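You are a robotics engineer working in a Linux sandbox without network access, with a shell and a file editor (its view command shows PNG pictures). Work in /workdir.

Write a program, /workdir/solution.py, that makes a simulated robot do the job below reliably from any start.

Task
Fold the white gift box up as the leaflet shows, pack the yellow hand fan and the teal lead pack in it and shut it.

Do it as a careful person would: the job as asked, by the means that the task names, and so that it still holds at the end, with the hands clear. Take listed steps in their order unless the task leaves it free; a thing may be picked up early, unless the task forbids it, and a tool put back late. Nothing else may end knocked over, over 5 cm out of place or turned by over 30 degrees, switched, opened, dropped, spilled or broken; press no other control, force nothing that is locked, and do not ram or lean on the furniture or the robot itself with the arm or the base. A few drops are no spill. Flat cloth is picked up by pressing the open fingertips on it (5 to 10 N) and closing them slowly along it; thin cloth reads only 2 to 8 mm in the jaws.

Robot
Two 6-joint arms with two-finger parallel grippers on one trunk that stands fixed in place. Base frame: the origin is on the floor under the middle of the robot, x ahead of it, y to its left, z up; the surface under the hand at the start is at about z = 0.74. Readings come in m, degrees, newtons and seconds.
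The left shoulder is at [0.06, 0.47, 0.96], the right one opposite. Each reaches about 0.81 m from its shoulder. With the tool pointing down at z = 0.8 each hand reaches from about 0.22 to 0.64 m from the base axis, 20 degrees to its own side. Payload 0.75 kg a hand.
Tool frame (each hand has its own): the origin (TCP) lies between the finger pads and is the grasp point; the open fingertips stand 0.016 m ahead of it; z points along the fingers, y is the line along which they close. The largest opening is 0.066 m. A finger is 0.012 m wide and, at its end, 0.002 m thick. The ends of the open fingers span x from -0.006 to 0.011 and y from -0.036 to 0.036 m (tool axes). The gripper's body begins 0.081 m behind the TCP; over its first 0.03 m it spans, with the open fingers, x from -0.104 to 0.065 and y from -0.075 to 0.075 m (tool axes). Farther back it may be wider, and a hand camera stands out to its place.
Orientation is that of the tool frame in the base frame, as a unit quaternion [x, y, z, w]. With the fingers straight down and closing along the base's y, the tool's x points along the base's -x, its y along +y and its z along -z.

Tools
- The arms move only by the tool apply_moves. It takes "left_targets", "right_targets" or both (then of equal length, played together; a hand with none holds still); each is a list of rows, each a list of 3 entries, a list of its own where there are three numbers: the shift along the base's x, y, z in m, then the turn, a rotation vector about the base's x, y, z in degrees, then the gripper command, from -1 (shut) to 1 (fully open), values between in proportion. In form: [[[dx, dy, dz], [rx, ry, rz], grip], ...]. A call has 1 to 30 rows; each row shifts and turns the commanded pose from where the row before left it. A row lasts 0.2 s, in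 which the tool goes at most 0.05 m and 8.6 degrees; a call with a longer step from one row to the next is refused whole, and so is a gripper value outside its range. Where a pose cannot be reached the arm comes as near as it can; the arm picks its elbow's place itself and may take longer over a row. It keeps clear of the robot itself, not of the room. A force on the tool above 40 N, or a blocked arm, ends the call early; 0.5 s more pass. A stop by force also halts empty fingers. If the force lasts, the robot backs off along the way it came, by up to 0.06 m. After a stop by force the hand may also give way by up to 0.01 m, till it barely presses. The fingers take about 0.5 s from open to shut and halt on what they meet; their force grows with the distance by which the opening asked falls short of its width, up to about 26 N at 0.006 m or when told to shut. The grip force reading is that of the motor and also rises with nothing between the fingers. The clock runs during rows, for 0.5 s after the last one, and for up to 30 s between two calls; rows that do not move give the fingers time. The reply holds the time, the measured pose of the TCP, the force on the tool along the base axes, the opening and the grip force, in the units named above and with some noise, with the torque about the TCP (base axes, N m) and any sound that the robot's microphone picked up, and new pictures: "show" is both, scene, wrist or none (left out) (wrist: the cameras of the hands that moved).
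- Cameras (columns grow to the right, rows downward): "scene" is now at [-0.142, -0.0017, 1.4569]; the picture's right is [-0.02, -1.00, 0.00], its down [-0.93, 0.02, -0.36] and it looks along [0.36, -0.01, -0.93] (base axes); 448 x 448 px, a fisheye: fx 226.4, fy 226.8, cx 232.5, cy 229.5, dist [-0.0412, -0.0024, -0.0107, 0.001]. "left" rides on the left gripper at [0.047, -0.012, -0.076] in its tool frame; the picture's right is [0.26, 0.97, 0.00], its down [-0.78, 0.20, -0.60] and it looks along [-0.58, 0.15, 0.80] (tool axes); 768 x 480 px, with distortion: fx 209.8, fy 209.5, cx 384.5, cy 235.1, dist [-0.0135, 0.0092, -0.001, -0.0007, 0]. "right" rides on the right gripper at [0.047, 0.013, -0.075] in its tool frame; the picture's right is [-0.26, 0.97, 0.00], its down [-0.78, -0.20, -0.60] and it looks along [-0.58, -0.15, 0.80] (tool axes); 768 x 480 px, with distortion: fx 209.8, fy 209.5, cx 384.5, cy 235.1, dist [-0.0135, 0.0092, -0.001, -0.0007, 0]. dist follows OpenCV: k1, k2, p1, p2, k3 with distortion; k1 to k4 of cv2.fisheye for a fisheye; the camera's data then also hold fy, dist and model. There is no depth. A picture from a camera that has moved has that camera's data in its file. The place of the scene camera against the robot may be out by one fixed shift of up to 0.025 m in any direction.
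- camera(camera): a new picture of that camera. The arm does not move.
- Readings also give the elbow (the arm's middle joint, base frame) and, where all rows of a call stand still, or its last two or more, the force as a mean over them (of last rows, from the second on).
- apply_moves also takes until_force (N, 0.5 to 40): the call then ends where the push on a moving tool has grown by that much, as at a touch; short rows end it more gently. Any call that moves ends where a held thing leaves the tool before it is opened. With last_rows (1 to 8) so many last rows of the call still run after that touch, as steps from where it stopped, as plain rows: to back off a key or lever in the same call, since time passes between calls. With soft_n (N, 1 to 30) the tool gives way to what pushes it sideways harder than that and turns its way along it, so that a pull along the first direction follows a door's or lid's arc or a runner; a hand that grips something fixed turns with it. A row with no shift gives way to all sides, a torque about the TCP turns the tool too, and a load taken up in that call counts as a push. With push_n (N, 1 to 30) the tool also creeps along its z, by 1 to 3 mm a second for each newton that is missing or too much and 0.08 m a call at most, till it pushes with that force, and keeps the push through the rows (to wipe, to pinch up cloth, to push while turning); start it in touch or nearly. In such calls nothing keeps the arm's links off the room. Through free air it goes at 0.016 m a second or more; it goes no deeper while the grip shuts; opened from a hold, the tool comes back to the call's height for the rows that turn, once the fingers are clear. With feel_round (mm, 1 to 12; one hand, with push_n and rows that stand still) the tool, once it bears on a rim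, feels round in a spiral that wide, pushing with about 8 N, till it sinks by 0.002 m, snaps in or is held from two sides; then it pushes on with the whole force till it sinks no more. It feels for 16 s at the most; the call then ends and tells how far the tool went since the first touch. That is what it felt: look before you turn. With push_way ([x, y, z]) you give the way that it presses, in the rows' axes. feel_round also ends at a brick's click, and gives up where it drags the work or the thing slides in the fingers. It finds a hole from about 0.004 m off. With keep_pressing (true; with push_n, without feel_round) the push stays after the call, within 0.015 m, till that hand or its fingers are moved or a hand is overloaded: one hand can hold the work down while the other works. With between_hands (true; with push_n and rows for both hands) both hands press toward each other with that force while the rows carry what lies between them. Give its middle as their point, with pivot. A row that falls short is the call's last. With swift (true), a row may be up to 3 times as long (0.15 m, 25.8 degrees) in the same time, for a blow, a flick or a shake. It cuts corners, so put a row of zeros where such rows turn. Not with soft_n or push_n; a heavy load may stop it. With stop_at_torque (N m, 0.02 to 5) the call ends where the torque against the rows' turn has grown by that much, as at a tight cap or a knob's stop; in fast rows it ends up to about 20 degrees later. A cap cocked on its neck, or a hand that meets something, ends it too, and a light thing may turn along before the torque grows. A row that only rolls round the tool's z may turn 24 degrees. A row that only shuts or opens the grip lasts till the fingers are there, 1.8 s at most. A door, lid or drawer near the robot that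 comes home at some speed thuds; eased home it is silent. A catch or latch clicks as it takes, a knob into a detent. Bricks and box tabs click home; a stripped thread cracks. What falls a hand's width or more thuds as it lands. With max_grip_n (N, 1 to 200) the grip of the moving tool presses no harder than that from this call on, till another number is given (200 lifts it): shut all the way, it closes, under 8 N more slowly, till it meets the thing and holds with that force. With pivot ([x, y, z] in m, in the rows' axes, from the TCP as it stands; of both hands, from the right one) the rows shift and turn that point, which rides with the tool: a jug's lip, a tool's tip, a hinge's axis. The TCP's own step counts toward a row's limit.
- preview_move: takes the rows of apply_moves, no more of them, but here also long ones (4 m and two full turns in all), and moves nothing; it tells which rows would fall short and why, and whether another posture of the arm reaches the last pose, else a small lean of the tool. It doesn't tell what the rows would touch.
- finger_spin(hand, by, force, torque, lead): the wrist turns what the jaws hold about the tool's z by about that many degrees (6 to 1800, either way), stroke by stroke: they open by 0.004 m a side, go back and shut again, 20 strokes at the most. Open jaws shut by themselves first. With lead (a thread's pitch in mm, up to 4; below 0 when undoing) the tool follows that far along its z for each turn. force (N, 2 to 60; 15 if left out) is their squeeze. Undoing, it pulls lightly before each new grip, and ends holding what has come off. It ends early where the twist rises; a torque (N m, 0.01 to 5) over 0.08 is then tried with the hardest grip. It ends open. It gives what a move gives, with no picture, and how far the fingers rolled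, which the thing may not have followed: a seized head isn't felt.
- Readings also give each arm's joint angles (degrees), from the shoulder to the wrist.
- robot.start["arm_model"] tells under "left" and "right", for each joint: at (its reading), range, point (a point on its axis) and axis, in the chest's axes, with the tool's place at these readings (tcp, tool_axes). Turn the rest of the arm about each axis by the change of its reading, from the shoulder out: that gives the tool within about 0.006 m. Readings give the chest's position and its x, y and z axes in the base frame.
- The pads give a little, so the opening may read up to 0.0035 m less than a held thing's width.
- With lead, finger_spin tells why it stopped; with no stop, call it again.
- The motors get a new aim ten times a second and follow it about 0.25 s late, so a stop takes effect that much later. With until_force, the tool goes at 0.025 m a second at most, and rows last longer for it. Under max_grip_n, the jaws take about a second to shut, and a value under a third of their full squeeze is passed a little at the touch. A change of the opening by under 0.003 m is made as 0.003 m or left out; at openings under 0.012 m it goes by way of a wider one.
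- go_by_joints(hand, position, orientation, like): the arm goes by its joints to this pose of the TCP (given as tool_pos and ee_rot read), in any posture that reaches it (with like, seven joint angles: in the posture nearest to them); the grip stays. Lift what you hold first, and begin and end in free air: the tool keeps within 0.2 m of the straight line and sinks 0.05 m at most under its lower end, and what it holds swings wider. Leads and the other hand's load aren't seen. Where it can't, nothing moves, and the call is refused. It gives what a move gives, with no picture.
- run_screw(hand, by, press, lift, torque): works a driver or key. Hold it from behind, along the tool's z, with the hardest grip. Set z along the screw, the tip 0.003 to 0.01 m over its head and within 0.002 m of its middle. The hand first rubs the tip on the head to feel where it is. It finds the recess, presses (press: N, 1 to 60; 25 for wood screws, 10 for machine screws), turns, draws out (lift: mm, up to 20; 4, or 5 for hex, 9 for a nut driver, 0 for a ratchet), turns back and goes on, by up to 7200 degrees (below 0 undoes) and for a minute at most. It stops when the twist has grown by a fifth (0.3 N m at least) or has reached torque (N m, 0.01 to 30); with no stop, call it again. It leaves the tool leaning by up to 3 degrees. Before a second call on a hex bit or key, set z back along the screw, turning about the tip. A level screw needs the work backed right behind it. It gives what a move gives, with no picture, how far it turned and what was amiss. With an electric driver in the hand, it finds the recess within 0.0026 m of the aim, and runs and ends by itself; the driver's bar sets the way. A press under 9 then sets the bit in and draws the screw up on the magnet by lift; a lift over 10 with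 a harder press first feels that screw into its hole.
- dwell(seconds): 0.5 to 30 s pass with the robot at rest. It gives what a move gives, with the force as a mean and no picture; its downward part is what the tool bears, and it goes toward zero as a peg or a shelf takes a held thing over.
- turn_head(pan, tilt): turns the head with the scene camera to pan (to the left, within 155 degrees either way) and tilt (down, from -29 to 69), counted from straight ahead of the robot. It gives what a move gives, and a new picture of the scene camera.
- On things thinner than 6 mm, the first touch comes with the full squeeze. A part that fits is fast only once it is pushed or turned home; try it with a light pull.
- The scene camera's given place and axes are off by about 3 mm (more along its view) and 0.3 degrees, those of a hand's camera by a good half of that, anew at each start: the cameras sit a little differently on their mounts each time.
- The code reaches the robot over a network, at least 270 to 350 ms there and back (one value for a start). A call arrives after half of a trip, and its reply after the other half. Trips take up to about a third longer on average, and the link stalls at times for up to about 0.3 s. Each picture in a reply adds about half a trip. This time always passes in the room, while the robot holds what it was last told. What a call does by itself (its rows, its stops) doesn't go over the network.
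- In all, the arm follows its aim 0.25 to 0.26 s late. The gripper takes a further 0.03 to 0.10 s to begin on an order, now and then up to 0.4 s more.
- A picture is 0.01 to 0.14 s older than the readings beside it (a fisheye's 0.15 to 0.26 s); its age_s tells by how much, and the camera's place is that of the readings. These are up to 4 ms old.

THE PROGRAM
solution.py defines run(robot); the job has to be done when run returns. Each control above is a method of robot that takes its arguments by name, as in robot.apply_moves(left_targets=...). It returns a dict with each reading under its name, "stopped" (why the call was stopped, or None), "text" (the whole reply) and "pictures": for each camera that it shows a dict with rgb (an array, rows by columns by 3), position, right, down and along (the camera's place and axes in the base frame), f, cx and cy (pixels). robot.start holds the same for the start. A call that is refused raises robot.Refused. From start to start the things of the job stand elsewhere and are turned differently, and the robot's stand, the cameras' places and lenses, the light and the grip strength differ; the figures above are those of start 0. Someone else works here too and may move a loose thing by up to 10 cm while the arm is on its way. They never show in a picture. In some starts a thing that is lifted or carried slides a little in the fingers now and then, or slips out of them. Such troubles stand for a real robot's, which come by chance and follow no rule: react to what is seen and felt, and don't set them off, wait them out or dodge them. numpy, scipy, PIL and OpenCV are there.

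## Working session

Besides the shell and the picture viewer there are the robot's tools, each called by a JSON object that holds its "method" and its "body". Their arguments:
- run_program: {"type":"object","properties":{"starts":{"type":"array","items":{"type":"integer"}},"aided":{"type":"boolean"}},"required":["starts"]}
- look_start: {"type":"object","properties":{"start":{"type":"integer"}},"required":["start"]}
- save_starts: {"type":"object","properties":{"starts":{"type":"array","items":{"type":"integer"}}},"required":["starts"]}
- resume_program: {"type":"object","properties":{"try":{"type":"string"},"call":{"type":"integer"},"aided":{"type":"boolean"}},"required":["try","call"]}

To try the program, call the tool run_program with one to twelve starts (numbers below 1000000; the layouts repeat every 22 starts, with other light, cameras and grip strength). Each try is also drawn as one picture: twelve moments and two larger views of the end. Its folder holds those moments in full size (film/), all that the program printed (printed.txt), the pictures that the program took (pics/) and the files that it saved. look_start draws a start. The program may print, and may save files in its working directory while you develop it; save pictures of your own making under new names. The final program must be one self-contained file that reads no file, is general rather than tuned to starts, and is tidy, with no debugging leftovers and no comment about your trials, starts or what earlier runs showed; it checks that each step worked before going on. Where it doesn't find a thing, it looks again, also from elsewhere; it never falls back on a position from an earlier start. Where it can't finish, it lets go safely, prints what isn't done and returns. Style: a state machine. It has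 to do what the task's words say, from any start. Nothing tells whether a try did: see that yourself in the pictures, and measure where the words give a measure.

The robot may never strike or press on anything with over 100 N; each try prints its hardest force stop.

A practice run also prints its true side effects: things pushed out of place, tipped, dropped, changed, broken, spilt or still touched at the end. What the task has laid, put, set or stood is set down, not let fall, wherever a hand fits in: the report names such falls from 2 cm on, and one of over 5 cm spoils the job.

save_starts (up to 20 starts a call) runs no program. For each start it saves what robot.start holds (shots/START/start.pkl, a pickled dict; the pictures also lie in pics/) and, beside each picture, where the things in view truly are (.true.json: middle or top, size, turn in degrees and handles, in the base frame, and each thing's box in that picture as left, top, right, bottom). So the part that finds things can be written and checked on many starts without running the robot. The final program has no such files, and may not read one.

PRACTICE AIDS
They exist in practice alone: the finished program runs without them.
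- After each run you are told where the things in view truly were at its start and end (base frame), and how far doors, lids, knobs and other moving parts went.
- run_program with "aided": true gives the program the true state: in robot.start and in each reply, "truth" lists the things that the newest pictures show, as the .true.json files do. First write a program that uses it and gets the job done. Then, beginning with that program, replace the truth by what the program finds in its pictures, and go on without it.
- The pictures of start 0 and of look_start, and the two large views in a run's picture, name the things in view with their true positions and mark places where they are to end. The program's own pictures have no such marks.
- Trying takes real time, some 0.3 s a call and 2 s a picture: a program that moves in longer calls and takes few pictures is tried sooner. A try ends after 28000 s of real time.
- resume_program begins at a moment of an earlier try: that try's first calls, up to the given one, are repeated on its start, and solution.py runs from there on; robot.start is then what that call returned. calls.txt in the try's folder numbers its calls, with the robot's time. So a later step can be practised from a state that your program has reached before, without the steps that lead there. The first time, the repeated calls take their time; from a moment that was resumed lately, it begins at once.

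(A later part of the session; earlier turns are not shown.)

{"method": "run_program", "body": {"starts": [146,147,148,149,151,152,154,155,156,157,166,177], "aided": true}}

```text
start 146: the program ran to its end; ended at 798 s after 348 calls; force stops 1, the hardest at 40 N; side effects: none; picture: runs/093_start146/film.png
truly, at the start (base frame, m): white gift box middle [0.254, 0.022, 0.741], turned -85.0 degrees; yellow hand fan middle [0.25, 0.371, 0.774], turned 147.0 degrees; white gift box inside top [0.258, 0.022, 0.742], turned -85.0 degrees; teal lead pack middle [0.374, -0.389, 0.751], turned -11.0 degrees; white gift box right back ear middle [0.355, -0.11, 0.741], turned to 0.0 degrees (shut 90.0, open 0.0); white gift box right wall top middle [0.271, -0.173, 0.741], turned to 0.0 degrees (shut 90.0, open 0.0); white gift box right inner wall middle [0.275, -0.213, 0.741], turned to 0.0 degrees (shut 90.0, open 0.0); white gift box right lid wing middle [0.446, -0.1, 0.741], turned to 0.0 degrees (shut 90.0, open 0.0); white gift box right outer wall middle [0.268, -0.134, 0.741], turned to -0.0 degrees (shut 90.0, open 0.0); white gift box left back ear middle [0.331, 0.169, 0.741], turned to 0.0 degrees (shut 90.0, open 0.0); white gift box left outer wall middle [0.24, 0.177, 0.741], turned to -0.0 degrees (shut 90.0, open 0.0); white gift box left lid wing middle [0.422, 0.175, 0.741], turned to 0.0 degrees (shut 90.0, open 0.0); white gift box back wall middle [0.345, 0.03, 0.741], turned to -0.0 degrees (shut 90.0, open 0.0); white gift box left wall top middle [0.237, 0.217, 0.741], turned to 0.0 degrees (shut 90.0, open 0.0); white gift box lid middle [0.434, 0.037, 0.741], turned to -0.0 degrees (shut 90.0, open 0.0); white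 gift box left inner wall middle [0.233, 0.256, 0.741], turned to 0.0 degrees (shut 90.0, open 0.0)
truly, at the end (base frame, m): white gift box middle [0.393, 0.001, 0.741], turned -95.0 degrees; white gift box right wall top middle [0.382, -0.115, 0.816], turned to 96.6 degrees (shut 90.0, open 0.0); white gift box left wall top middle [0.404, 0.116, 0.816], turned to 88.0 degrees (shut 90.0, open 0.0); white gift box right lid wing middle [0.384, -0.109, 0.786], turned to 90.2 degrees (shut 90.0, open 0.0); white gift box right outer wall middle [0.382, -0.117, 0.779], turned to 89.7 degrees (shut 90.0, open 0.0); white gift box left lid wing middle [0.404, 0.107, 0.786], turned to 96.7 degrees (shut 90.0, open 0.0); white gift box left outer wall middle [0.404, 0.119, 0.779], turned to 89.7 degrees (shut 90.0, open 0.0); white gift box right inner wall middle [0.383, -0.112, 0.779], turned to 83.0 degrees (shut 90.0, open 0.0); white gift box left inner wall middle [0.403, 0.113, 0.779], turned to 91.5 degrees (shut 90.0, open 0.0); white gift box left back ear middle [0.432, 0.114, 0.776], turned to 89.5 degrees (shut 90.0, open 0.0); white gift box lid middle [0.393, 0.001, 0.814], turned to 91.2 degrees (shut 90.0, open 0.0); white gift box back wall middle [0.446, -0.004, 0.779], turned to 91.0 degrees (shut 90.0, open 0.0); white gift box front wall middle [0.339, 0.006, 0.778], turned to 89.3 degrees (shut 90.0, open 0.0); white gift box tuck flap middle [0.341, 0.005, 0.777], turned to 88.4 degrees (shut 90.0, open 0.0); gift box leaflet middle [0.712, -0.028, 0.873], turned -93.0 degrees
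truly, parts that move: white gift box right back ear turns from 90 (shut) to 0 (open) degrees: 0 at the start, -72.3 to 155.2 on the way, 89.5 at the end; white gift box right wall top turns from 90 (shut) to 0 (open) degrees: 0 at the start, -3.4 to 99.7 on the way, 96.6 at the end; white gift box right inner wall turns from 90 (shut) to 0 (open) degrees: 0 at the start, -1.4 to 106.8 on the way, 83 at the end; white gift box right lid wing turns from 90 (shut) to 0 (open) degrees: 0 at the start, 0 to 172 on the way, 90.2 at the end; white gift box right outer wall turns from 90 (shut) to 0 (open) degrees: -0 at the start, -0.3 to 90.3 on the way, 89.7 at the end; white gift box left back ear turns from 90 (shut) to 0 (open) degrees: 0 at the start, -72.3 to 152.5 on the way, 89.5 at the end; white gift box left outer wall turns from 90 (shut) to 0 (open) degrees: -0 at the start, -0.1 to 90.3 on the way, 89.7 at the end; white gift box left lid wing turns from 90 (shut) to 0 (open) degrees: 0 at the start, 0 to 172 on the way, 96.7 at the end
Done: the box is folded, packed and shut.
n348 real 856 (393, 1, -5.0, 0) lid=91

start 147: the program ran to its end; ended at 772 s after 339 calls; force stops 1, the hardest at 40 N; side effects: none; picture: runs/093_start147/film.png
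truly, at the start (base frame, m): white gift box middle [0.297, -0.046, 0.741], turned -88.0 degrees; yellow hand fan middle [0.504, 0.304, 0.774], turned -79.0 degrees; white gift box inside top [0.301, -0.046, 0.742], turned -88.0 degrees; teal lead pack middle [0.413, -0.484, 0.751], turned 146.0 degrees; white gift box left back ear middle [0.382, 0.096, 0.741], turned to 0.0 degrees (shut 90.0, open 0.0); white gift box left outer wall middle [0.292, 0.11, 0.741], turned to -0.0 degrees (shut 90.0, open 0.0); white gift box left wall top middle [0.291, 0.15, 0.741], turned to 0.0 degrees (shut 90.0, open 0.0); white gift box back wall middle [0.388, -0.043, 0.741], turned to -0.0 degrees (shut 90.0, open 0.0); white gift box left inner wall middle [0.29, 0.189, 0.741], turned to 0.0 degrees (shut 90.0, open 0.0); white gift box left lid wing middle [0.473, 0.098, 0.741], turned to 0.0 degrees (shut 90.0, open 0.0); white gift box left front ear middle [0.203, 0.091, 0.741], turned to -0.0 degrees (shut 90.0, open 0.0); white gift box lid middle [0.478, -0.04, 0.741], turned to -0.0 degrees (shut 90.0, open 0.0); white gift box front wall middle [0.207, -0.049, 0.741], turned to -0.0 degrees (shut 90.0, open 0.0); white gift box right back ear middle [0.391, -0.183, 0.741], turned to 0.0 degrees (shut 90.0, open 0.0); white gift box right outer wall middle [0.302, -0.202, 0.741], turned to -0.0 degrees (shut 90.0, open 0.0); white gift box right wall top middle [0.304, -0.242, 0.741], turned to 0.0 degrees (shut 90.0, open 0.0)
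truly, at the end (base frame, m): white gift box right wall top middle [0.366, -0.123, 0.816], turned to 96.9 degrees (shut 90.0, open 0.0); white gift box left wall top middle [0.365, 0.109, 0.816], turned to 88.1 degrees (shut 90.0, open 0.0); white gift box right lid wing middle [0.367, -0.115, 0.786], turned to 95.1 degrees (shut 90.0, open 0.0); white gift box right outer wall middle [0.366, -0.126, 0.779], turned to 89.7 degrees (shut 90.0, open 0.0); white gift box left lid wing middle [0.367, 0.103, 0.786], turned to 90.4 degrees (shut 90.0, open 0.0); white gift box right inner wall middle [0.366, -0.121, 0.779], turned to 82.6 degrees (shut 90.0, open 0.0); white gift box left outer wall middle [0.365, 0.111, 0.779], turned to 89.7 degrees (shut 90.0, open 0.0); white gift box left inner wall middle [0.365, 0.106, 0.779], turned to 91.3 degrees (shut 90.0, open 0.0); white gift box lid middle [0.366, -0.007, 0.814], turned to 91.5 degrees (shut 90.0, open 0.0); white gift box back wall middle [0.419, -0.007, 0.779], turned to 90.8 degrees (shut 90.0, open 0.0); white gift box front wall middle [0.312, -0.007, 0.778], turned to 89.3 degrees (shut 90.0, open 0.0); white gift box tuck flap middle [0.314, -0.007, 0.777], turned to 88.2 degrees (shut 90.0, open 0.0); gift box leaflet middle [0.767, -0.139, 0.873], turned -91.0 degrees
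truly, parts that move: white gift box left back ear turns from 90 (shut) to 0 (open) degrees: 0 at the start, -77 to 151.5 on the way, 89.5 at the end; white gift box left outer wall turns from 90 (shut) to 0 (open) degrees: -0 at the start, -0.2 to 90.3 on the way, 89.7 at the end; white gift box left wall top turns from 90 (shut) to 0 (open) degrees: 0 at the start, -1.8 to 94 on the way, 88.1 at the end; white gift box back wall turns from 90 (shut) to 0 (open) degrees: -0 at the start, -0 to 166.1 on the way, 90.8 at the end; white gift box left inner wall turns from 90 (shut) to 0 (open) degrees: 0 at the start, -0.4 to 107.8 on the way, 91.3 at the end; white gift box left lid wing turns from 90 (shut) to 0 (open) degrees: 0 at the start, 0 to 172 on the way, 90.4 at the end; white gift box left front ear turns from 90 (shut) to 0 (open) degrees: -0 at the start, -74.5 to 162.5 on the way, 89.5 at the end; white gift box lid turns from 90 (shut) to 0 (open) degrees: -0 at the start, -140 to 91.5 on the way, 91.5 at the end
Done: the box is folded, packed and shut.
n339 real 890 (366, -7, 0.0, 0) lid=92

start 148: the program ran to its end; ended at 806 s after 350 calls; force stops 0; side effects: none; picture: runs/093_start148/film.png
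truly, at the start (base frame, m): white gift box middle [0.283, -0.063, 0.741], turned -94.0 degrees; yellow hand fan middle [0.38, 0.341, 0.774], turned -58.0 degrees; white gift box inside top [0.287, -0.063, 0.742], turned -94.0 degrees; teal lead pack middle [0.405, -0.329, 0.751], turned -14.0 degrees; white gift box right back ear middle [0.362, -0.208, 0.741], turned to 0.0 degrees (shut 90.0, open 0.0); white gift box right outer wall middle [0.272, -0.219, 0.741], turned to -0.0 degrees (shut 90.0, open 0.0); white gift box back wall middle [0.374, -0.069, 0.741], turned to -0.0 degrees (shut 90.0, open 0.0); white gift box left wall top middle [0.296, 0.132, 0.741], turned to 0.0 degrees (shut 90.0, open 0.0); white gift box left outer wall middle [0.294, 0.093, 0.741], turned to -0.0 degrees (shut 90.0, open 0.0); white gift box left back ear middle [0.382, 0.07, 0.741], turned to 0.0 degrees (shut 90.0, open 0.0); white gift box right wall top middle [0.269, -0.258, 0.741], turned to 0.0 degrees (shut 90.0, open 0.0); white gift box left inner wall middle [0.299, 0.172, 0.741], turned to 0.0 degrees (shut 90.0, open 0.0); white gift box right front ear middle [0.184, -0.196, 0.741], turned to -0.0 degrees (shut 90.0, open 0.0); white gift box right lid wing middle [0.454, -0.213, 0.741], turned to 0.0 degrees (shut 90.0, open 0.0); white gift box front wall middle [0.192, -0.057, 0.741], turned to -0.0 degrees (shut 90.0, open 0.0); white gift box lid middle [0.463, -0.075, 0.741], turned to -0.0 degrees (shut 90.0, open 0.0)
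truly, at the end (base frame, m): white gift box middle [0.38, -0.006, 0.741], turned -90.0 degrees; white gift box right wall top middle [0.381, -0.123, 0.816], turned to 96.8 degrees (shut 90.0, open 0.0); white gift box left wall top middle [0.38, 0.11, 0.816], turned to 86.9 degrees (shut 90.0, open 0.0); white gift box right lid wing middle [0.382, -0.115, 0.786], turned to 93.2 degrees (shut 90.0, open 0.0); white gift box right outer wall middle [0.381, -0.125, 0.779], turned to 89.7 degrees (shut 90.0, open 0.0); white gift box right inner wall middle [0.381, -0.12, 0.779], turned to 82.8 degrees (shut 90.0, open 0.0); white gift box left lid wing middle [0.381, 0.102, 0.786], turned to 92.9 degrees (shut 90.0, open 0.0); white gift box left outer wall middle [0.38, 0.112, 0.779], turned to 89.7 degrees (shut 90.0, open 0.0); white gift box left inner wall middle [0.38, 0.107, 0.779], turned to 92.6 degrees (shut 90.0, open 0.0); white gift box lid middle [0.38, -0.006, 0.814], turned to 91.3 degrees (shut 90.0, open 0.0); white gift box back wall middle [0.433, -0.006, 0.779], turned to 91.0 degrees (shut 90.0, open 0.0); white gift box front wall middle [0.326, -0.007, 0.778], turned to 89.3 degrees (shut 90.0, open 0.0); white gift box tuck flap middle [0.328, -0.007, 0.777], turned to 88.4 degrees (shut 90.0, open 0.0); gift box leaflet middle [0.724, -0.033, 0.873], turned -90.0 degrees
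truly, parts that move: white gift box right back ear turns from 90 (shut) to 0 (open) degrees: 0 at the start, -75.5 to 152 on the way, 89.5 at the end; white gift box right outer wall turns from 90 (shut) to 0 (open) degrees: -0 at the start, -0 to 90.3 on the way, 89.7 at the end; white gift box back wall turns from 90 (shut) to 0 (open) degrees: -0 at the start, -0 to 165.5 on the way, 91 at the end; white gift box left wall top turns from 90 (shut) to 0 (open) degrees: 0 at the start, -3.6 to 92 on the way, 86.9 at the end; white gift box left outer wall turns from 90 (shut) to 0 (open) degrees: -0 at the start, -0.3 to 90.3 on the way, 89.7 at the end; white gift box left back ear turns from 90 (shut) to 0 (open) degrees: 0 at the start, -75.5 to 152.5 on the way, 89.5 at the end; white gift box right wall top turns from 90 (shut) to 0 (open) degrees: 0 at the start, -2.4 to 96.9 on the way, 96.8 at the end; white gift box left inner wall turns from 90 (shut) to 0 (open) degrees: 0 at the start, -0.2 to 105.4 on the way, 92.6 at the end
Done: the box is folded, packed and shut.
n350 real 870 (380, -6, 0.0, 0) lid=91

start 149: the program ran to its end; ended at 813 s after 365 calls; force stops 0; side effects: none; picture: runs/093_start149/film.png
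truly, at the start (base frame, m): white gift box middle [0.281, 0.018, 0.741], turned -100.0 degrees; yellow hand fan middle [0.514, 0.338, 0.774], turned -45.0 degrees; white gift box inside top [0.285, 0.018, 0.742], turned -100.0 degrees; teal lead pack middle [0.49, -0.234, 0.751], turned 69.0 degrees; white gift box left inner wall middle [0.321, 0.25, 0.741], turned to 0.0 degrees (shut 90.0, open 0.0); white gift box left wall top middle [0.314, 0.211, 0.741], turned to 0.0 degrees (shut 90.0, open 0.0); white gift box left back ear middle [0.393, 0.141, 0.741], turned to 0.0 degrees (shut 90.0, open 0.0); white gift box left outer wall middle [0.307, 0.172, 0.741], turned to -0.0 degrees (shut 90.0, open 0.0); white gift box right back ear middle [0.345, -0.135, 0.741], turned to 0.0 degrees (shut 90.0, open 0.0); white gift box left lid wing middle [0.483, 0.124, 0.741], turned to 0.0 degrees (shut 90.0, open 0.0); white gift box right outer wall middle [0.254, -0.135, 0.741], turned to -0.0 degrees (shut 90.0, open 0.0); white gift box right wall top middle [0.248, -0.175, 0.741], turned to 0.0 degrees (shut 90.0, open 0.0); white gift box right inner wall middle [0.241, -0.213, 0.741], turned to 0.0 degrees (shut 90.0, open 0.0); white gift box left front ear middle [0.217, 0.171, 0.741], turned to -0.0 degrees (shut 90.0, open 0.0); white gift box right lid wing middle [0.436, -0.149, 0.741], turned to 0.0 degrees (shut 90.0, open 0.0); white gift box back wall middle [0.371, 0.003, 0.741], turned to -0.0 degrees (shut 90.0, open 0.0)
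truly, at the end (base frame, m): white gift box middle [0.377, -0.002, 0.741], turned -91.0 degrees; white gift box left wall top middle [0.379, 0.114, 0.816], turned to 87.0 degrees (shut 90.0, open 0.0); white gift box right wall top middle [0.375, -0.119, 0.816], turned to 88.1 degrees (shut 90.0, open 0.0); white gift box right lid wing middle [0.376, -0.112, 0.786], turned to 91.0 degrees (shut 90.0, open 0.0); white gift box left lid wing middle [0.38, 0.106, 0.786], turned to 92.8 degrees (shut 90.0, open 0.0); white gift box left outer wall middle [0.379, 0.116, 0.779], turned to 89.7 degrees (shut 90.0, open 0.0); white gift box right outer wall middle [0.375, -0.121, 0.779], turned to 89.7 degrees (shut 90.0, open 0.0); white gift box left inner wall middle [0.379, 0.111, 0.779], turned to 92.4 degrees (shut 90.0, open 0.0); white gift box right inner wall middle [0.375, -0.116, 0.779], turned to 91.4 degrees (shut 90.0, open 0.0); white gift box lid middle [0.377, -0.002, 0.814], turned to 91.4 degrees (shut 90.0, open 0.0); white gift box back wall middle [0.43, -0.003, 0.779], turned to 90.8 degrees (shut 90.0, open 0.0); white gift box front wall middle [0.323, -0.002, 0.778], turned to 89.4 degrees (shut 90.0, open 0.0); gift box leaflet middle [0.715, 0.006, 0.873], turned -92.0 degrees
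truly, parts that move: white gift box left inner wall turns from 90 (shut) to 0 (open) degrees: 0 at the start, 0 to 106.8 on the way, 92.4 at the end; white gift box left wall top turns from 90 (shut) to 0 (open) degrees: 0 at the start, 0 to 92.2 on the way, 87 at the end; white gift box left back ear turns from 90 (shut) to 0 (open) degrees: 0 at the start, -73.9 to 153.6 on the way, 89.5 at the end; white gift box left outer wall turns from 90 (shut) to 0 (open) degrees: -0 at the start, -0.4 to 89.9 on the way, 89.7 at the end; white gift box right back ear turns from 90 (shut) to 0 (open) degrees: 0 at the start, -73.9 to 153.2 on the way, 89.5 at the end; white gift box left lid wing turns from 90 (shut) to 0 (open) degrees: 0 at the start, 0 to 172 on the way, 92.8 at the end; white gift box right outer wall turns from 90 (shut) to 0 (open) degrees: -0 at the start, -0 to 90.3 on the way, 89.7 at the end; white gift box right wall top turns from 90 (shut) to 0 (open) degrees: 0 at the start, -0.1 to 93.2 on the way, 88.1 at the end
Done: the box is folded, packed and shut.
n365 real 895 (377, -2, -1.0, 0) lid=91

start 151: the program ran to its end; ended at 838 s after 365 calls; force stops 0; side effects: none; picture: runs/093_start151/film.png
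truly, at the start (base frame, m): white gift box middle [0.329, -0.056, 0.741], turned -66.0 degrees; yellow hand fan middle [0.431, 0.339, 0.774], turned 126.0 degrees; white gift box inside top [0.333, -0.054, 0.742], turned -66.0 degrees; teal lead pack middle [0.32, -0.406, 0.751], turned 152.0 degrees; white gift box right outer wall middle [0.394, -0.198, 0.741], turned to -0.0 degrees (shut 90.0, open 0.0); white gift box right wall top middle [0.41, -0.234, 0.741], turned to 0.0 degrees (shut 90.0, open 0.0); white gift box right front ear middle [0.306, -0.22, 0.741], turned to -0.0 degrees (shut 90.0, open 0.0); white gift box right inner wall middle [0.427, -0.27, 0.741], turned to 0.0 degrees (shut 90.0, open 0.0); white gift box right back ear middle [0.468, -0.146, 0.741], turned to 0.0 degrees (shut 90.0, open 0.0); white gift box left back ear middle [0.353, 0.108, 0.741], turned to 0.0 degrees (shut 90.0, open 0.0); white gift box left outer wall middle [0.265, 0.086, 0.741], turned to -0.0 degrees (shut 90.0, open 0.0); white gift box left wall top middle [0.248, 0.122, 0.741], turned to 0.0 degrees (shut 90.0, open 0.0); white gift box left lid wing middle [0.437, 0.145, 0.741], turned to 0.0 degrees (shut 90.0, open 0.0); white gift box front wall middle [0.247, -0.094, 0.741], turned to -0.0 degrees (shut 90.0, open 0.0); white gift box left inner wall middle [0.232, 0.158, 0.741], turned to 0.0 degrees (shut 90.0, open 0.0); white gift box back wall middle [0.412, -0.018, 0.741], turned to -0.0 degrees (shut 90.0, open 0.0)
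truly, at the end (base frame, m): white gift box middle [0.397, -0.001, 0.741], turned -94.0 degrees; white gift box right wall top middle [0.389, -0.117, 0.816], turned to 94.4 degrees (shut 90.0, open 0.0); white gift box left wall top middle [0.405, 0.115, 0.816], turned to 87.7 degrees (shut 90.0, open 0.0); white gift box right lid wing middle [0.39, -0.108, 0.786], turned to 95.0 degrees (shut 90.0, open 0.0); white gift box right outer wall middle [0.388, -0.119, 0.779], turned to 89.7 degrees (shut 90.0, open 0.0); white gift box left lid wing middle [0.406, 0.108, 0.786], turned to 90.8 degrees (shut 90.0, open 0.0); white gift box left outer wall middle [0.405, 0.117, 0.779], turned to 89.7 degrees (shut 90.0, open 0.0); white gift box right inner wall middle [0.389, -0.114, 0.779], turned to 85.0 degrees (shut 90.0, open 0.0); white gift box left inner wall middle [0.405, 0.112, 0.779], turned to 91.7 degrees (shut 90.0, open 0.0); white gift box lid middle [0.397, -0.001, 0.814], turned to 91.4 degrees (shut 90.0, open 0.0); white gift box back wall middle [0.45, -0.005, 0.779], turned to 90.8 degrees (shut 90.0, open 0.0); white gift box front wall middle [0.343, 0.003, 0.778], turned to 89.4 degrees (shut 90.0, open 0.0); white gift box tuck flap middle [0.345, 0.003, 0.777], turned to 88.2 degrees (shut 90.0, open 0.0); gift box leaflet middle [0.77, 0.021, 0.873], turned -90.0 degrees
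truly, parts that move: white gift box right outer wall turns from 90 (shut) to 0 (open) degrees: -0 at the start, -0.2 to 90.3 on the way, 89.7 at the end; white gift box right wall top turns from 90 (shut) to 0 (open) degrees: 0 at the start, -1.8 to 94.9 on the way, 94.4 at the end; white gift box right front ear turns from 90 (shut) to 0 (open) degrees: -0 at the start, -73.9 to 166.8 on the way, 89.5 at the end; white gift box right inner wall turns from 90 (shut) to 0 (open) degrees: 0 at the start, 0 to 107.2 on the way, 85 at the end; white gift box right back ear turns from 90 (shut) to 0 (open) degrees: 0 at the start, -75.1 to 155.1 on the way, 89.5 at the end; white gift box left back ear turns from 90 (shut) to 0 (open) degrees: 0 at the start, -75.1 to 150.8 on the way, 89.5 at the end; white gift box left outer wall turns from 90 (shut) to 0 (open) degrees: -0 at the start, -0.1 to 90.3 on the way, 89.7 at the end; white gift box left wall top turns from 90 (shut) to 0 (open) degrees: 0 at the start, -0.5 to 93 on the way, 87.7 at the end
Done: the box is folded, packed and shut.
n365 real 893 (397, -1, -4.0, 0) lid=91

start 152: the program ran to its end; ended at 769 s after 337 calls; force stops 0; side effects: none; picture: runs/093_start152/film.png
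truly, at the start (base frame, m): white gift box middle [0.282, -0.07, 0.741], turned -114.0 degrees; yellow hand fan middle [0.406, 0.406, 0.774], turned -71.0 degrees; white gift box inside top [0.285, -0.071, 0.742], turned -114.0 degrees; teal lead pack middle [0.278, -0.391, 0.751], turned -70.0 degrees; white gift box left outer wall middle [0.345, 0.073, 0.741], turned to -0.0 degrees (shut 90.0, open 0.0); white gift box left wall top middle [0.361, 0.109, 0.741], turned to 0.0 degrees (shut 90.0, open 0.0); white gift box left inner wall middle [0.377, 0.145, 0.741], turned to 0.0 degrees (shut 90.0, open 0.0); white gift box left front ear middle [0.257, 0.094, 0.741], turned to -0.0 degrees (shut 90.0, open 0.0); white gift box left back ear middle [0.42, 0.022, 0.741], turned to 0.0 degrees (shut 90.0, open 0.0); white gift box right lid wing middle [0.391, -0.27, 0.741], turned to 0.0 degrees (shut 90.0, open 0.0); white gift box right back ear middle [0.307, -0.234, 0.741], turned to 0.0 degrees (shut 90.0, open 0.0); white gift box front wall middle [0.199, -0.033, 0.741], turned to -0.0 degrees (shut 90.0, open 0.0); white gift box left lid wing middle [0.503, -0.017, 0.741], turned to 0.0 degrees (shut 90.0, open 0.0); white gift box back wall middle [0.365, -0.107, 0.741], turned to -0.0 degrees (shut 90.0, open 0.0); white gift box lid middle [0.447, -0.143, 0.741], turned to -0.0 degrees (shut 90.0, open 0.0); white gift box right outer wall middle [0.219, -0.213, 0.741], turned to -0.0 degrees (shut 90.0, open 0.0)
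truly, at the end (base frame, m): white gift box middle [0.381, 0.001, 0.741], turned -90.0 degrees; white gift box right wall top middle [0.381, -0.116, 0.816], turned to 96.7 degrees (shut 90.0, open 0.0); white gift box left wall top middle [0.381, 0.117, 0.816], turned to 91.2 degrees (shut 90.0, open 0.0); white gift box right lid wing middle [0.383, -0.107, 0.786], turned to 94.6 degrees (shut 90.0, open 0.0); white gift box right outer wall middle [0.381, -0.118, 0.779], turned to 89.7 degrees (shut 90.0, open 0.0); white gift box left lid wing middle [0.383, 0.11, 0.786], turned to 91.4 degrees (shut 90.0, open 0.0); white gift box right inner wall middle [0.381, -0.113, 0.779], turned to 82.8 degrees (shut 90.0, open 0.0); white gift box left outer wall middle [0.381, 0.119, 0.779], turned to 89.7 degrees (shut 90.0, open 0.0); white gift box left inner wall middle [0.381, 0.114, 0.779], turned to 88.3 degrees (shut 90.0, open 0.0); white gift box lid middle [0.381, 0.001, 0.814], turned to 91.4 degrees (shut 90.0, open 0.0); white gift box back wall middle [0.434, 0.001, 0.779], turned to 90.8 degrees (shut 90.0, open 0.0); white gift box front wall middle [0.327, 0.001, 0.778], turned to 89.4 degrees (shut 90.0, open 0.0); white gift box tuck flap middle [0.33, 0.001, 0.777], turned to 88.2 degrees (shut 90.0, open 0.0); gift box leaflet middle [0.71, 0.029, 0.873], turned -92.0 degrees
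truly, parts that move: white gift box left outer wall turns from 90 (shut) to 0 (open) degrees: -0 at the start, -0.4 to 90.3 on the way, 89.7 at the end; white gift box left wall top turns from 90 (shut) to 0 (open) degrees: 0 at the start, -3.5 to 94.6 on the way, 91.2 at the end; white gift box left inner wall turns from 90 (shut) to 0 (open) degrees: 0 at the start, 0 to 101.6 on the way, 88.3 at the end; white gift box left front ear turns from 90 (shut) to 0 (open) degrees: -0 at the start, -74.6 to 163.7 on the way, 89.5 at the end; white gift box left back ear turns from 90 (shut) to 0 (open) degrees: 0 at the start, -69.6 to 151.9 on the way, 89.5 at the end; white gift box right lid wing turns from 90 (shut) to 0 (open) degrees: 0 at the start, 0 to 172 on the way, 94.6 at the end; white gift box right back ear turns from 90 (shut) to 0 (open) degrees: 0 at the start, -69.6 to 155.4 on the way, 89.5 at the end; white gift box front wall turns from 90 (shut) to 0 (open) degrees: -0 at the start, -0 to 163.4 on the way, 89.4 at the end
Done: the box is folded, packed and shut.
n337 real 835 (381, 1, 0.0, 0) lid=91

start 154: the program ran to its end; ended at 800 s after 354 calls; force stops 0; side effects: none; picture: runs/093_start154/film.png
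truly, at the start (base frame, m): white gift box middle [0.365, -0.142, 0.741], turned -119.0 degrees; yellow hand fan middle [0.522, 0.285, 0.774], turned -55.0 degrees; white gift box inside top [0.369, -0.144, 0.742], turned -119.0 degrees; teal lead pack middle [0.352, -0.448, 0.751], turned 29.0 degrees; white gift box left front ear middle [0.356, 0.023, 0.741], turned to -0.0 degrees (shut 90.0, open 0.0); white gift box left outer wall middle [0.442, -0.006, 0.741], turned to -0.0 degrees (shut 90.0, open 0.0); white gift box right back ear middle [0.374, -0.308, 0.741], turned to 0.0 degrees (shut 90.0, open 0.0); white gift box right outer wall middle [0.288, -0.278, 0.741], turned to -0.0 degrees (shut 90.0, open 0.0); white gift box right wall top middle [0.269, -0.313, 0.741], turned to 0.0 degrees (shut 90.0, open 0.0); white gift box left wall top middle [0.462, 0.028, 0.741], turned to 0.0 degrees (shut 90.0, open 0.0); white gift box right inner wall middle [0.25, -0.347, 0.741], turned to 0.0 degrees (shut 90.0, open 0.0); white gift box left inner wall middle [0.481, 0.063, 0.741], turned to 0.0 degrees (shut 90.0, open 0.0); white gift box front wall middle [0.286, -0.097, 0.741], turned to -0.0 degrees (shut 90.0, open 0.0); white gift box right lid wing middle [0.455, -0.351, 0.741], turned to 0.0 degrees (shut 90.0, open 0.0); white gift box right front ear middle [0.219, -0.22, 0.741], turned to -0.0 degrees (shut 90.0, open 0.0); white gift box left back ear middle [0.512, -0.064, 0.741], turned to 0.0 degrees (shut 90.0, open 0.0)
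truly, at the end (base frame, m): white gift box middle [0.375, 0.0, 0.741], turned -91.0 degrees; white gift box left wall top middle [0.376, 0.116, 0.816], turned to 86.1 degrees (shut 90.0, open 0.0); white gift box right wall top middle [0.374, -0.116, 0.816], turned to 88.9 degrees (shut 90.0, open 0.0); white gift box left lid wing middle [0.377, 0.108, 0.786], turned to 93.0 degrees (shut 90.0, open 0.0); white gift box right lid wing middle [0.375, -0.109, 0.786], turned to 92.2 degrees (shut 90.0, open 0.0); white gift box left outer wall middle [0.376, 0.118, 0.779], turned to 89.7 degrees (shut 90.0, open 0.0); white gift box right outer wall middle [0.374, -0.119, 0.779], turned to 89.7 degrees (shut 90.0, open 0.0); white gift box left inner wall middle [0.376, 0.113, 0.779], turned to 93.3 degrees (shut 90.0, open 0.0); white gift box right inner wall middle [0.374, -0.114, 0.779], turned to 90.6 degrees (shut 90.0, open 0.0); white gift box lid middle [0.375, 0.0, 0.814], turned to 91.4 degrees (shut 90.0, open 0.0); white gift box back wall middle [0.428, -0.001, 0.779], turned to 90.8 degrees (shut 90.0, open 0.0); white gift box front wall middle [0.321, 0.0, 0.778], turned to 89.4 degrees (shut 90.0, open 0.0); white gift box tuck flap middle [0.323, 0.0, 0.777], turned to 88.2 degrees (shut 90.0, open 0.0)
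truly, parts that move: white gift box left front ear turns from 90 (shut) to 0 (open) degrees: -0 at the start, -76.8 to 163.9 on the way, 89.5 at the end; white gift box left outer wall turns from 90 (shut) to 0 (open) degrees: -0 at the start, -0.5 to 90.3 on the way, 89.7 at the end; white gift box right back ear turns from 90 (shut) to 0 (open) degrees: 0 at the start, -73.8 to 153 on the way, 89.5 at the end; white gift box right outer wall turns from 90 (shut) to 0 (open) degrees: -0 at the start, -0 to 90.3 on the way, 89.7 at the end; white gift box right wall top turns from 90 (shut) to 0 (open) degrees: 0 at the start, -0.3 to 90.2 on the way, 88.9 at the end; white gift box left wall top turns from 90 (shut) to 0 (open) degrees: 0 at the start, -0.8 to 91.5 on the way, 86.1 at the end; white gift box right inner wall turns from 90 (shut) to 0 (open) degrees: 0 at the start, 0 to 96.3 on the way, 90.6 at the end; white gift box left inner wall turns from 90 (shut) to 0 (open) degrees: 0 at the start, 0 to 112 on the way, 93.3 at the end
Done: the box is folded, packed and shut.
n354 real 892 (375, 0, -1.0, 0) lid=91

start 155: the program ran to its end; ended at 819 s after 372 calls; force stops 1, the hardest at 40 N; side effects: none; picture: runs/093_start155/film.png
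truly, at the start (base frame, m): white gift box middle [0.305, -0.015, 0.741], turned -121.0 degrees; yellow hand fan middle [0.439, 0.25, 0.774], turned 139.0 degrees; white gift box inside top [0.308, -0.017, 0.742], turned -121.0 degrees; teal lead pack middle [0.326, -0.32, 0.751], turned -145.0 degrees; white gift box left outer wall middle [0.385, 0.119, 0.741], turned to 0.0 degrees (shut 90.0, open 0.0); white gift box left front ear middle [0.3, 0.15, 0.741], turned to -0.0 degrees (shut 90.0, open 0.0); white gift box right lid wing middle [0.39, -0.227, 0.741], turned to 0.0 degrees (shut 90.0, open 0.0); white gift box left wall top middle [0.405, 0.153, 0.741], turned to -0.0 degrees (shut 90.0, open 0.0); white gift box right back ear middle [0.31, -0.181, 0.741], turned to 0.0 degrees (shut 90.0, open 0.0); white gift box left inner wall middle [0.425, 0.187, 0.741], turned to -0.0 degrees (shut 90.0, open 0.0); white gift box left back ear middle [0.453, 0.059, 0.741], turned to 0.0 degrees (shut 90.0, open 0.0); white gift box front wall middle [0.227, 0.031, 0.741], turned to -0.0 degrees (shut 90.0, open 0.0); white gift box right outer wall middle [0.225, -0.149, 0.741], turned to -0.0 degrees (shut 90.0, open 0.0); white gift box right wall top middle [0.205, -0.184, 0.741], turned to 0.0 degrees (shut 90.0, open 0.0); white gift box lid middle [0.46, -0.108, 0.741], turned to -0.0 degrees (shut 90.0, open 0.0); white gift box back wall middle [0.383, -0.062, 0.741], turned to -0.0 degrees (shut 90.0, open 0.0)
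truly, at the end (base frame, m): white gift box middle [0.4, 0.0, 0.741], turned -97.0 degrees; white gift box right wall top middle [0.386, -0.115, 0.816], turned to 96.0 degrees (shut 90.0, open 0.0); white gift box left wall top middle [0.415, 0.116, 0.816], turned to 87.7 degrees (shut 90.0, open 0.0); white gift box right lid wing middle [0.388, -0.107, 0.786], turned to 94.6 degrees (shut 90.0, open 0.0); white gift box right outer wall middle [0.386, -0.117, 0.779], turned to 89.7 degrees (shut 90.0, open 0.0); white gift box right inner wall middle [0.386, -0.112, 0.779], turned to 83.4 degrees (shut 90.0, open 0.0); white gift box left lid wing middle [0.415, 0.109, 0.786], turned to 91.3 degrees (shut 90.0, open 0.0); white gift box left outer wall middle [0.415, 0.118, 0.779], turned to 89.7 degrees (shut 90.0, open 0.0); white gift box left inner wall middle [0.414, 0.113, 0.779], turned to 91.8 degrees (shut 90.0, open 0.0); white gift box left back ear middle [0.444, 0.112, 0.776], turned to 89.5 degrees (shut 90.0, open 0.0); white gift box lid middle [0.4, 0.0, 0.814], turned to 91.2 degrees (shut 90.0, open 0.0); white gift box back wall middle [0.453, -0.006, 0.779], turned to 91.0 degrees (shut 90.0, open 0.0); white gift box front wall middle [0.347, 0.007, 0.778], turned to 89.3 degrees (shut 90.0, open 0.0); white gift box tuck flap middle [0.349, 0.007, 0.777], turned to 88.4 degrees (shut 90.0, open 0.0); gift box leaflet middle [0.719, -0.095, 0.873], turned -92.0 degrees
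truly, parts that move: white gift box left outer wall turns from 90 (shut) to 0 (open) degrees: 0 at the start, -0.5 to 90.3 on the way, 89.7 at the end; white gift box left front ear turns from 90 (shut) to 0 (open) degrees: -0 at the start, -74.9 to 162.4 on the way, 89.5 at the end; white gift box right lid wing turns from 90 (shut) to 0 (open) degrees: 0 at the start, 0 to 172 on the way, 94.6 at the end; white gift box left wall top turns from 90 (shut) to 0 (open) degrees: -0 at the start, -1.3 to 92.2 on the way, 87.7 at the end; white gift box right back ear turns from 90 (shut) to 0 (open) degrees: 0 at the start, -70.5 to 151.1 on the way, 89.5 at the end; white gift box left inner wall turns from 90 (shut) to 0 (open) degrees: -0 at the start, -0 to 108.3 on the way, 91.8 at the end; white gift box left back ear turns from 90 (shut) to 0 (open) degrees: 0 at the start, -70.5 to 152.6 on the way, 89.5 at the end; white gift box front wall turns from 90 (shut) to 0 (open) degrees: -0 at the start, -0 to 163.5 on the way, 89.3 at the end
Done: the box is folded, packed and shut.
n372 real 914 (400, 0, -7.0, 0) lid=91

start 156: the program ran to its end; ended at 821 s after 374 calls; force stops 3, the hardest at 46 N; side effects: none; picture: runs/093_start156/film.png
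truly, at the start (base frame, m): white gift box middle [0.312, 0.018, 0.741], turned -87.0 degrees; yellow hand fan middle [0.448, 0.446, 0.774], turned -15.0 degrees; white gift box inside top [0.316, 0.018, 0.742], turned -87.0 degrees; teal lead pack middle [0.44, -0.285, 0.751], turned -155.0 degrees; white gift box left outer wall middle [0.303, 0.174, 0.741], turned to -0.0 degrees (shut 90.0, open 0.0); white gift box left wall top middle [0.301, 0.214, 0.741], turned to 0.0 degrees (shut 90.0, open 0.0); white gift box left back ear middle [0.393, 0.163, 0.741], turned to 0.0 degrees (shut 90.0, open 0.0); white gift box right front ear middle [0.232, -0.127, 0.741], turned to -0.0 degrees (shut 90.0, open 0.0); white gift box right outer wall middle [0.322, -0.138, 0.741], turned to -0.0 degrees (shut 90.0, open 0.0); white gift box left inner wall middle [0.298, 0.253, 0.741], turned to 0.0 degrees (shut 90.0, open 0.0); white gift box left front ear middle [0.215, 0.152, 0.741], turned to -0.0 degrees (shut 90.0, open 0.0); white gift box right wall top middle [0.324, -0.177, 0.741], turned to 0.0 degrees (shut 90.0, open 0.0); white gift box front wall middle [0.222, 0.013, 0.741], turned to -0.0 degrees (shut 90.0, open 0.0); white gift box right inner wall middle [0.327, -0.217, 0.741], turned to 0.0 degrees (shut 90.0, open 0.0); white gift box right back ear middle [0.41, -0.116, 0.741], turned to 0.0 degrees (shut 90.0, open 0.0); white gift box back wall middle [0.403, 0.024, 0.741], turned to -0.0 degrees (shut 90.0, open 0.0)
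truly, at the end (base frame, m): white gift box middle [0.38, -0.004, 0.741], turned -92.0 degrees; white gift box right wall top middle [0.377, -0.12, 0.816], turned to 96.4 degrees (shut 90.0, open 0.0); white gift box left wall top middle [0.383, 0.113, 0.816], turned to 87.9 degrees (shut 90.0, open 0.0); white gift box right lid wing middle [0.378, -0.113, 0.786], turned to 92.4 degrees (shut 90.0, open 0.0); white gift box right outer wall middle [0.377, -0.122, 0.779], turned to 89.7 degrees (shut 90.0, open 0.0); white gift box right inner wall middle [0.377, -0.117, 0.779], turned to 83.1 degrees (shut 90.0, open 0.0); white gift box left outer wall middle [0.383, 0.115, 0.779], turned to 89.7 degrees (shut 90.0, open 0.0); white gift box left lid wing middle [0.384, 0.102, 0.786], turned to 99.5 degrees (shut 90.0, open 0.0); white gift box left inner wall middle [0.383, 0.11, 0.779], turned to 91.5 degrees (shut 90.0, open 0.0); white gift box lid middle [0.38, -0.004, 0.814], turned to 91.4 degrees (shut 90.0, open 0.0); white gift box back wall middle [0.433, -0.005, 0.779], turned to 90.9 degrees (shut 90.0, open 0.0); white gift box front wall middle [0.326, -0.002, 0.778], turned to 89.4 degrees (shut 90.0, open 0.0); white gift box tuck flap middle [0.328, -0.002, 0.777], turned to 88.3 degrees (shut 90.0, open 0.0); gift box leaflet middle [0.762, 0.002, 0.873], turned -92.0 degrees
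truly, parts that move: white gift box left outer wall turns from 90 (shut) to 0 (open) degrees: -0 at the start, -0.1 to 90.3 on the way, 89.7 at the end; white gift box left wall top turns from 90 (shut) to 0 (open) degrees: 0 at the start, -3.5 to 95.1 on the way, 87.9 at the end; white gift box left back ear turns from 90 (shut) to 0 (open) degrees: 0 at the start, -70.5 to 154.3 on the way, 89.5 at the end; white gift box right front ear turns from 90 (shut) to 0 (open) degrees: -0 at the start, -74.6 to 167 on the way, 89.5 at the end; white gift box right outer wall turns from 90 (shut) to 0 (open) degrees: -0 at the start, -0.4 to 90.3 on the way, 89.7 at the end; white gift box left inner wall turns from 90 (shut) to 0 (open) degrees: 0 at the start, 0 to 107.4 on the way, 91.5 at the end; white gift box left front ear turns from 90 (shut) to 0 (open) degrees: -0 at the start, -74.6 to 161.7 on the way, 89.5 at the end; white gift box right wall top turns from 90 (shut) to 0 (open) degrees: 0 at the start, -3.4 to 97.1 on the way, 96.4 at the end
Trouble in "fold the left side": stopped in row 1 (left hand): the force on the tool passed its limit at 40 N (the readings are from after the stop); the commanded pose is now the measured one.
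Done: the box is folded, packed and shut.
n374 real 923 (380, -4, -2.0, 0) lid=91

start 157: the program ran to its end; ended at 809 s after 348 calls; force stops 0; side effects: none; picture: runs/093_start157/film.png
truly, at the start (base frame, m): white gift box middle [0.331, 0.029, 0.741], turned -97.0 degrees; yellow hand fan middle [0.549, 0.343, 0.774], turned 13.0 degrees; white gift box inside top [0.335, 0.029, 0.742], turned -97.0 degrees; teal lead pack middle [0.421, -0.259, 0.751], turned 108.0 degrees; white gift box right outer wall middle [0.311, -0.125, 0.741], turned to -0.0 degrees (shut 90.0, open 0.0); white gift box right back ear middle [0.402, -0.121, 0.741], turned to 0.0 degrees (shut 90.0, open 0.0); white gift box right wall top middle [0.306, -0.165, 0.741], turned to 0.0 degrees (shut 90.0, open 0.0); white gift box left wall top middle [0.356, 0.223, 0.741], turned to 0.0 degrees (shut 90.0, open 0.0); white gift box left inner wall middle [0.361, 0.262, 0.741], turned to 0.0 degrees (shut 90.0, open 0.0); white gift box left outer wall middle [0.351, 0.184, 0.741], turned to -0.0 degrees (shut 90.0, open 0.0); white gift box right inner wall middle [0.301, -0.204, 0.741], turned to 0.0 degrees (shut 90.0, open 0.0); white gift box right front ear middle [0.225, -0.098, 0.741], turned to -0.0 degrees (shut 90.0, open 0.0); white gift box left back ear middle [0.438, 0.156, 0.741], turned to 0.0 degrees (shut 90.0, open 0.0); white gift box back wall middle [0.422, 0.018, 0.741], turned to -0.0 degrees (shut 90.0, open 0.0); white gift box right lid wing middle [0.493, -0.131, 0.741], turned to 0.0 degrees (shut 90.0, open 0.0); white gift box left front ear middle [0.26, 0.179, 0.741], turned to -0.0 degrees (shut 90.0, open 0.0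)
truly, at the end (base frame, m): white gift box right wall top middle [0.377, -0.118, 0.816], turned to 96.6 degrees (shut 90.0, open 0.0); white gift box left wall top middle [0.377, 0.115, 0.816], turned to 88.4 degrees (shut 90.0, open 0.0); white gift box right lid wing middle [0.378, -0.11, 0.786], turned to 93.7 degrees (shut 90.0, open 0.0); white gift box left lid wing middle [0.379, 0.107, 0.786], turned to 92.4 degrees (shut 90.0, open 0.0); white gift box right outer wall middle [0.377, -0.12, 0.779], turned to 89.7 degrees (shut 90.0, open 0.0); white gift box left outer wall middle [0.377, 0.117, 0.779], turned to 89.7 degrees (shut 90.0, open 0.0); white gift box right inner wall middle [0.377, -0.115, 0.779], turned to 83.0 degrees (shut 90.0, open 0.0); white gift box left inner wall middle [0.377, 0.112, 0.779], turned to 91.0 degrees (shut 90.0, open 0.0); white gift box lid middle [0.377, -0.002, 0.814], turned to 91.3 degrees (shut 90.0, open 0.0); white gift box back wall middle [0.43, -0.002, 0.779], turned to 90.9 degrees (shut 90.0, open 0.0); white gift box front wall middle [0.323, -0.001, 0.778], turned to 89.4 degrees (shut 90.0, open 0.0); gift box leaflet middle [0.761, 0.097, 0.873], turned -90.0 degrees; manual carton middle [0.75, -0.4, 0.795], turned -88.0 degrees
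truly, parts that move: white gift box right outer wall turns from 90 (shut) to 0 (open) degrees: -0 at the start, -0.1 to 90.3 on the way, 89.7 at the end; white gift box right back ear turns from 90 (shut) to 0 (open) degrees: 0 at the start, -77.7 to 152.4 on the way, 89.5 at the end; white gift box right wall top turns from 90 (shut) to 0 (open) degrees: 0 at the start, -3.6 to 97.8 on the way, 96.6 at the end; white gift box left wall top turns from 90 (shut) to 0 (open) degrees: 0 at the start, -3.5 to 95 on the way, 88.4 at the end; white gift box left inner wall turns from 90 (shut) to 0 (open) degrees: 0 at the start, -0.1 to 107.7 on the way, 91 at the end; white gift box left outer wall turns from 90 (shut) to 0 (open) degrees: -0 at the start, -0.4 to 90.3 on the way, 89.7 at the end; white gift box right inner wall turns from 90 (shut) to 0 (open) degrees: 0 at the start, 0 to 107 on the way, 83 at the end; white gift box right front ear turns from 90 (shut) to 0 (open) degrees: -0 at the start, -75.7 to 164.8 on the way, 89.5 at the end
Done: the box is folded, packed and shut.
n348 real 891 (377, -2, 0.0, 0) lid=91

start 166: the program ran to its end; ended at 790 s after 358 calls; force stops 0; side effects: none; picture: runs/093_start166/film.png
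truly, at the start (base frame, m): white gift box middle [0.318, 0.058, 0.741], turned -96.0 degrees; yellow hand fan middle [0.437, 0.383, 0.774], turned 13.0 degrees; white gift box inside top [0.322, 0.057, 0.742], turned -96.0 degrees; teal lead pack middle [0.57, -0.195, 0.751], turned 61.0 degrees; white gift box left inner wall middle [0.341, 0.292, 0.741], turned to 0.0 degrees (shut 90.0, open 0.0); white gift box left wall top middle [0.337, 0.253, 0.741], turned to 0.0 degrees (shut 90.0, open 0.0); white gift box left back ear middle [0.421, 0.188, 0.741], turned to 0.0 degrees (shut 90.0, open 0.0); white gift box left outer wall middle [0.333, 0.213, 0.741], turned to -0.0 degrees (shut 90.0, open 0.0); white gift box left lid wing middle [0.511, 0.178, 0.741], turned to 0.0 degrees (shut 90.0, open 0.0); white gift box left front ear middle [0.243, 0.206, 0.741], turned to -0.0 degrees (shut 90.0, open 0.0); white gift box back wall middle [0.409, 0.049, 0.741], turned to -0.0 degrees (shut 90.0, open 0.0); white gift box lid middle [0.498, 0.04, 0.741], turned to -0.0 degrees (shut 90.0, open 0.0); white gift box front wall middle [0.228, 0.067, 0.741], turned to -0.0 degrees (shut 90.0, open 0.0); white gift box tuck flap middle [0.584, 0.031, 0.741], turned to -0.0 degrees (shut 90.0, open 0.0); gift box leaflet middle [0.757, 0.068, 0.873], turned -89.0 degrees; white gift box right back ear middle [0.393, -0.09, 0.741], turned to 0.0 degrees (shut 90.0, open 0.0)
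truly, at the end (base frame, m): white gift box left wall top middle [0.374, 0.109, 0.816], turned to 87.3 degrees (shut 90.0, open 0.0); white gift box right wall top middle [0.364, -0.123, 0.816], turned to 96.8 degrees (shut 90.0, open 0.0); white gift box left lid wing middle [0.375, 0.1, 0.786], turned to 94.3 degrees (shut 90.0, open 0.0); white gift box left outer wall middle [0.374, 0.111, 0.779], turned to 89.7 degrees (shut 90.0, open 0.0); white gift box right lid wing middle [0.366, -0.116, 0.786], turned to 92.2 degrees (shut 90.0, open 0.0); white gift box left inner wall middle [0.374, 0.106, 0.779], turned to 92.2 degrees (shut 90.0, open 0.0); white gift box right outer wall middle [0.364, -0.126, 0.779], turned to 89.7 degrees (shut 90.0, open 0.0); white gift box right inner wall middle [0.364, -0.121, 0.779], turned to 82.6 degrees (shut 90.0, open 0.0); white gift box lid middle [0.369, -0.007, 0.814], turned to 91.2 degrees (shut 90.0, open 0.0); white gift box back wall middle [0.422, -0.01, 0.779], turned to 91.0 degrees (shut 90.0, open 0.0); white gift box front wall middle [0.315, -0.005, 0.778], turned to 89.3 degrees (shut 90.0, open 0.0); white gift box tuck flap middle [0.317, -0.005, 0.777], turned to 88.4 degrees (shut 90.0, open 0.0); gift box leaflet middle [0.757, 0.068, 0.873], turned -89.0 degrees
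truly, parts that move: white gift box left inner wall turns from 90 (shut) to 0 (open) degrees: 0 at the start, 0 to 107.6 on the way, 92.2 at the end; white gift box left wall top turns from 90 (shut) to 0 (open) degrees: 0 at the start, -3.7 to 95.4 on the way, 87.3 at the end; white gift box left back ear turns from 90 (shut) to 0 (open) degrees: 0 at the start, -77.6 to 151.3 on the way, 89.5 at the end; white gift box left outer wall turns from 90 (shut) to 0 (open) degrees: -0 at the start, -0.1 to 90.3 on the way, 89.7 at the end; white gift box left lid wing turns from 90 (shut) to 0 (open) degrees: 0 at the start, 0 to 172 on the way, 94.3 at the end; white gift box left front ear turns from 90 (shut) to 0 (open) degrees: -0 at the start, -79 to 165 on the way, 89.5 at the end; white gift box back wall turns from 90 (shut) to 0 (open) degrees: -0 at the start, -0 to 166.1 on the way, 91 at the end; white gift box lid turns from 90 (shut) to 0 (open) degrees: -0 at the start, -140 to 91.3 on the way, 91.2 at the end
Done: the box is folded, packed and shut.
n358 real 897 (369, -7, -2.0, 0) lid=91

start 177: the program ran to its end; ended at 788 s after 353 calls; force stops 1, the hardest at 40 N; side effects: none; picture: runs/093_start177/film.png
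truly, at the start (base frame, m): white gift box middle [0.305, -0.016, 0.741], turned -121.0 degrees; yellow hand fan middle [0.439, 0.25, 0.774], turned 139.0 degrees; white gift box inside top [0.308, -0.018, 0.742], turned -121.0 degrees; teal lead pack middle [0.325, -0.32, 0.751], turned -145.0 degrees; white gift box left outer wall middle [0.385, 0.119, 0.741], turned to 0.0 degrees (shut 90.0, open 0.0); white gift box left front ear middle [0.3, 0.15, 0.741], turned to -0.0 degrees (shut 90.0, open 0.0); white gift box left wall top middle [0.405, 0.153, 0.741], turned to -0.0 degrees (shut 90.0, open 0.0); white gift box left inner wall middle [0.425, 0.186, 0.741], turned to -0.0 degrees (shut 90.0, open 0.0); white gift box left back ear middle [0.453, 0.059, 0.741], turned to 0.0 degrees (shut 90.0, open 0.0); white gift box front wall middle [0.227, 0.031, 0.741], turned to -0.0 degrees (shut 90.0, open 0.0); white gift box back wall middle [0.383, -0.062, 0.741], turned to -0.0 degrees (shut 90.0, open 0.0); white gift box right back ear middle [0.31, -0.181, 0.741], turned to 0.0 degrees (shut 90.0, open 0.0); white gift box right lid wing middle [0.39, -0.227, 0.741], turned to 0.0 degrees (shut 90.0, open 0.0); white gift box left lid wing middle [0.531, 0.011, 0.741], turned to 0.0 degrees (shut 90.0, open 0.0); white gift box right outer wall middle [0.225, -0.15, 0.741], turned to -0.0 degrees (shut 90.0, open 0.0); white gift box right wall top middle [0.205, -0.184, 0.741], turned to 0.0 degrees (shut 90.0, open 0.0)
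truly, at the end (base frame, m): white gift box middle [0.388, 0.004, 0.741], turned -92.0 degrees; white gift box right wall top middle [0.384, -0.113, 0.816], turned to 96.6 degrees (shut 90.0, open 0.0); white gift box left wall top middle [0.393, 0.12, 0.816], turned to 88.4 degrees (shut 90.0, open 0.0); white gift box right lid wing middle [0.386, -0.105, 0.786], turned to 93.8 degrees (shut 90.0, open 0.0); white gift box right outer wall middle [0.384, -0.115, 0.779], turned to 89.7 degrees (shut 90.0, open 0.0); white gift box right inner wall middle [0.384, -0.11, 0.779], turned to 82.8 degrees (shut 90.0, open 0.0); white gift box left lid wing middle [0.394, 0.113, 0.786], turned to 91.7 degrees (shut 90.0, open 0.0); white gift box left outer wall middle [0.393, 0.122, 0.779], turned to 89.7 degrees (shut 90.0, open 0.0); white gift box left inner wall middle [0.393, 0.117, 0.779], turned to 91.1 degrees (shut 90.0, open 0.0); white gift box lid middle [0.389, 0.004, 0.814], turned to 91.4 degrees (shut 90.0, open 0.0); white gift box back wall middle [0.441, 0.002, 0.779], turned to 90.9 degrees (shut 90.0, open 0.0); white gift box front wall middle [0.335, 0.006, 0.778], turned to 89.4 degrees (shut 90.0, open 0.0); white gift box tuck flap middle [0.337, 0.006, 0.777], turned to 88.3 degrees (shut 90.0, open 0.0); gift box leaflet middle [0.719, -0.095, 0.873], turned -92.0 degrees
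truly, parts that move: white gift box left outer wall turns from 90 (shut) to 0 (open) degrees: 0 at the start, -0.5 to 89.9 on the way, 89.7 at the end; white gift box left front ear turns from 90 (shut) to 0 (open) degrees: -0 at the start, -76.1 to 162.1 on the way, 89.5 at the end; white gift box left wall top turns from 90 (shut) to 0 (open) degrees: -0 at the start, -2.6 to 92.5 on the way, 88.4 at the end; white gift box left inner wall turns from 90 (shut) to 0 (open) degrees: -0 at the start, -0 to 104.4 on the way, 91.1 at the end; white gift box left back ear turns from 90 (shut) to 0 (open) degrees: 0 at the start, -70 to 149.5 on the way, 89.5 at the end; white gift box front wall turns from 90 (shut) to 0 (open) degrees: -0 at the start, -0 to 164 on the way, 89.4 at the end; white gift box back wall turns from 90 (shut) to 0 (open) degrees: -0 at the start, -0 to 164 on the way, 90.9 at the end; white gift box right back ear turns from 90 (shut) to 0 (open) degrees: 0 at the start, -70 to 152.6 on the way, 89.5 at the end
Done: the box is folded, packed and shut.
n353 real 899 (388, 4, -2.0, 0) lid=91
```

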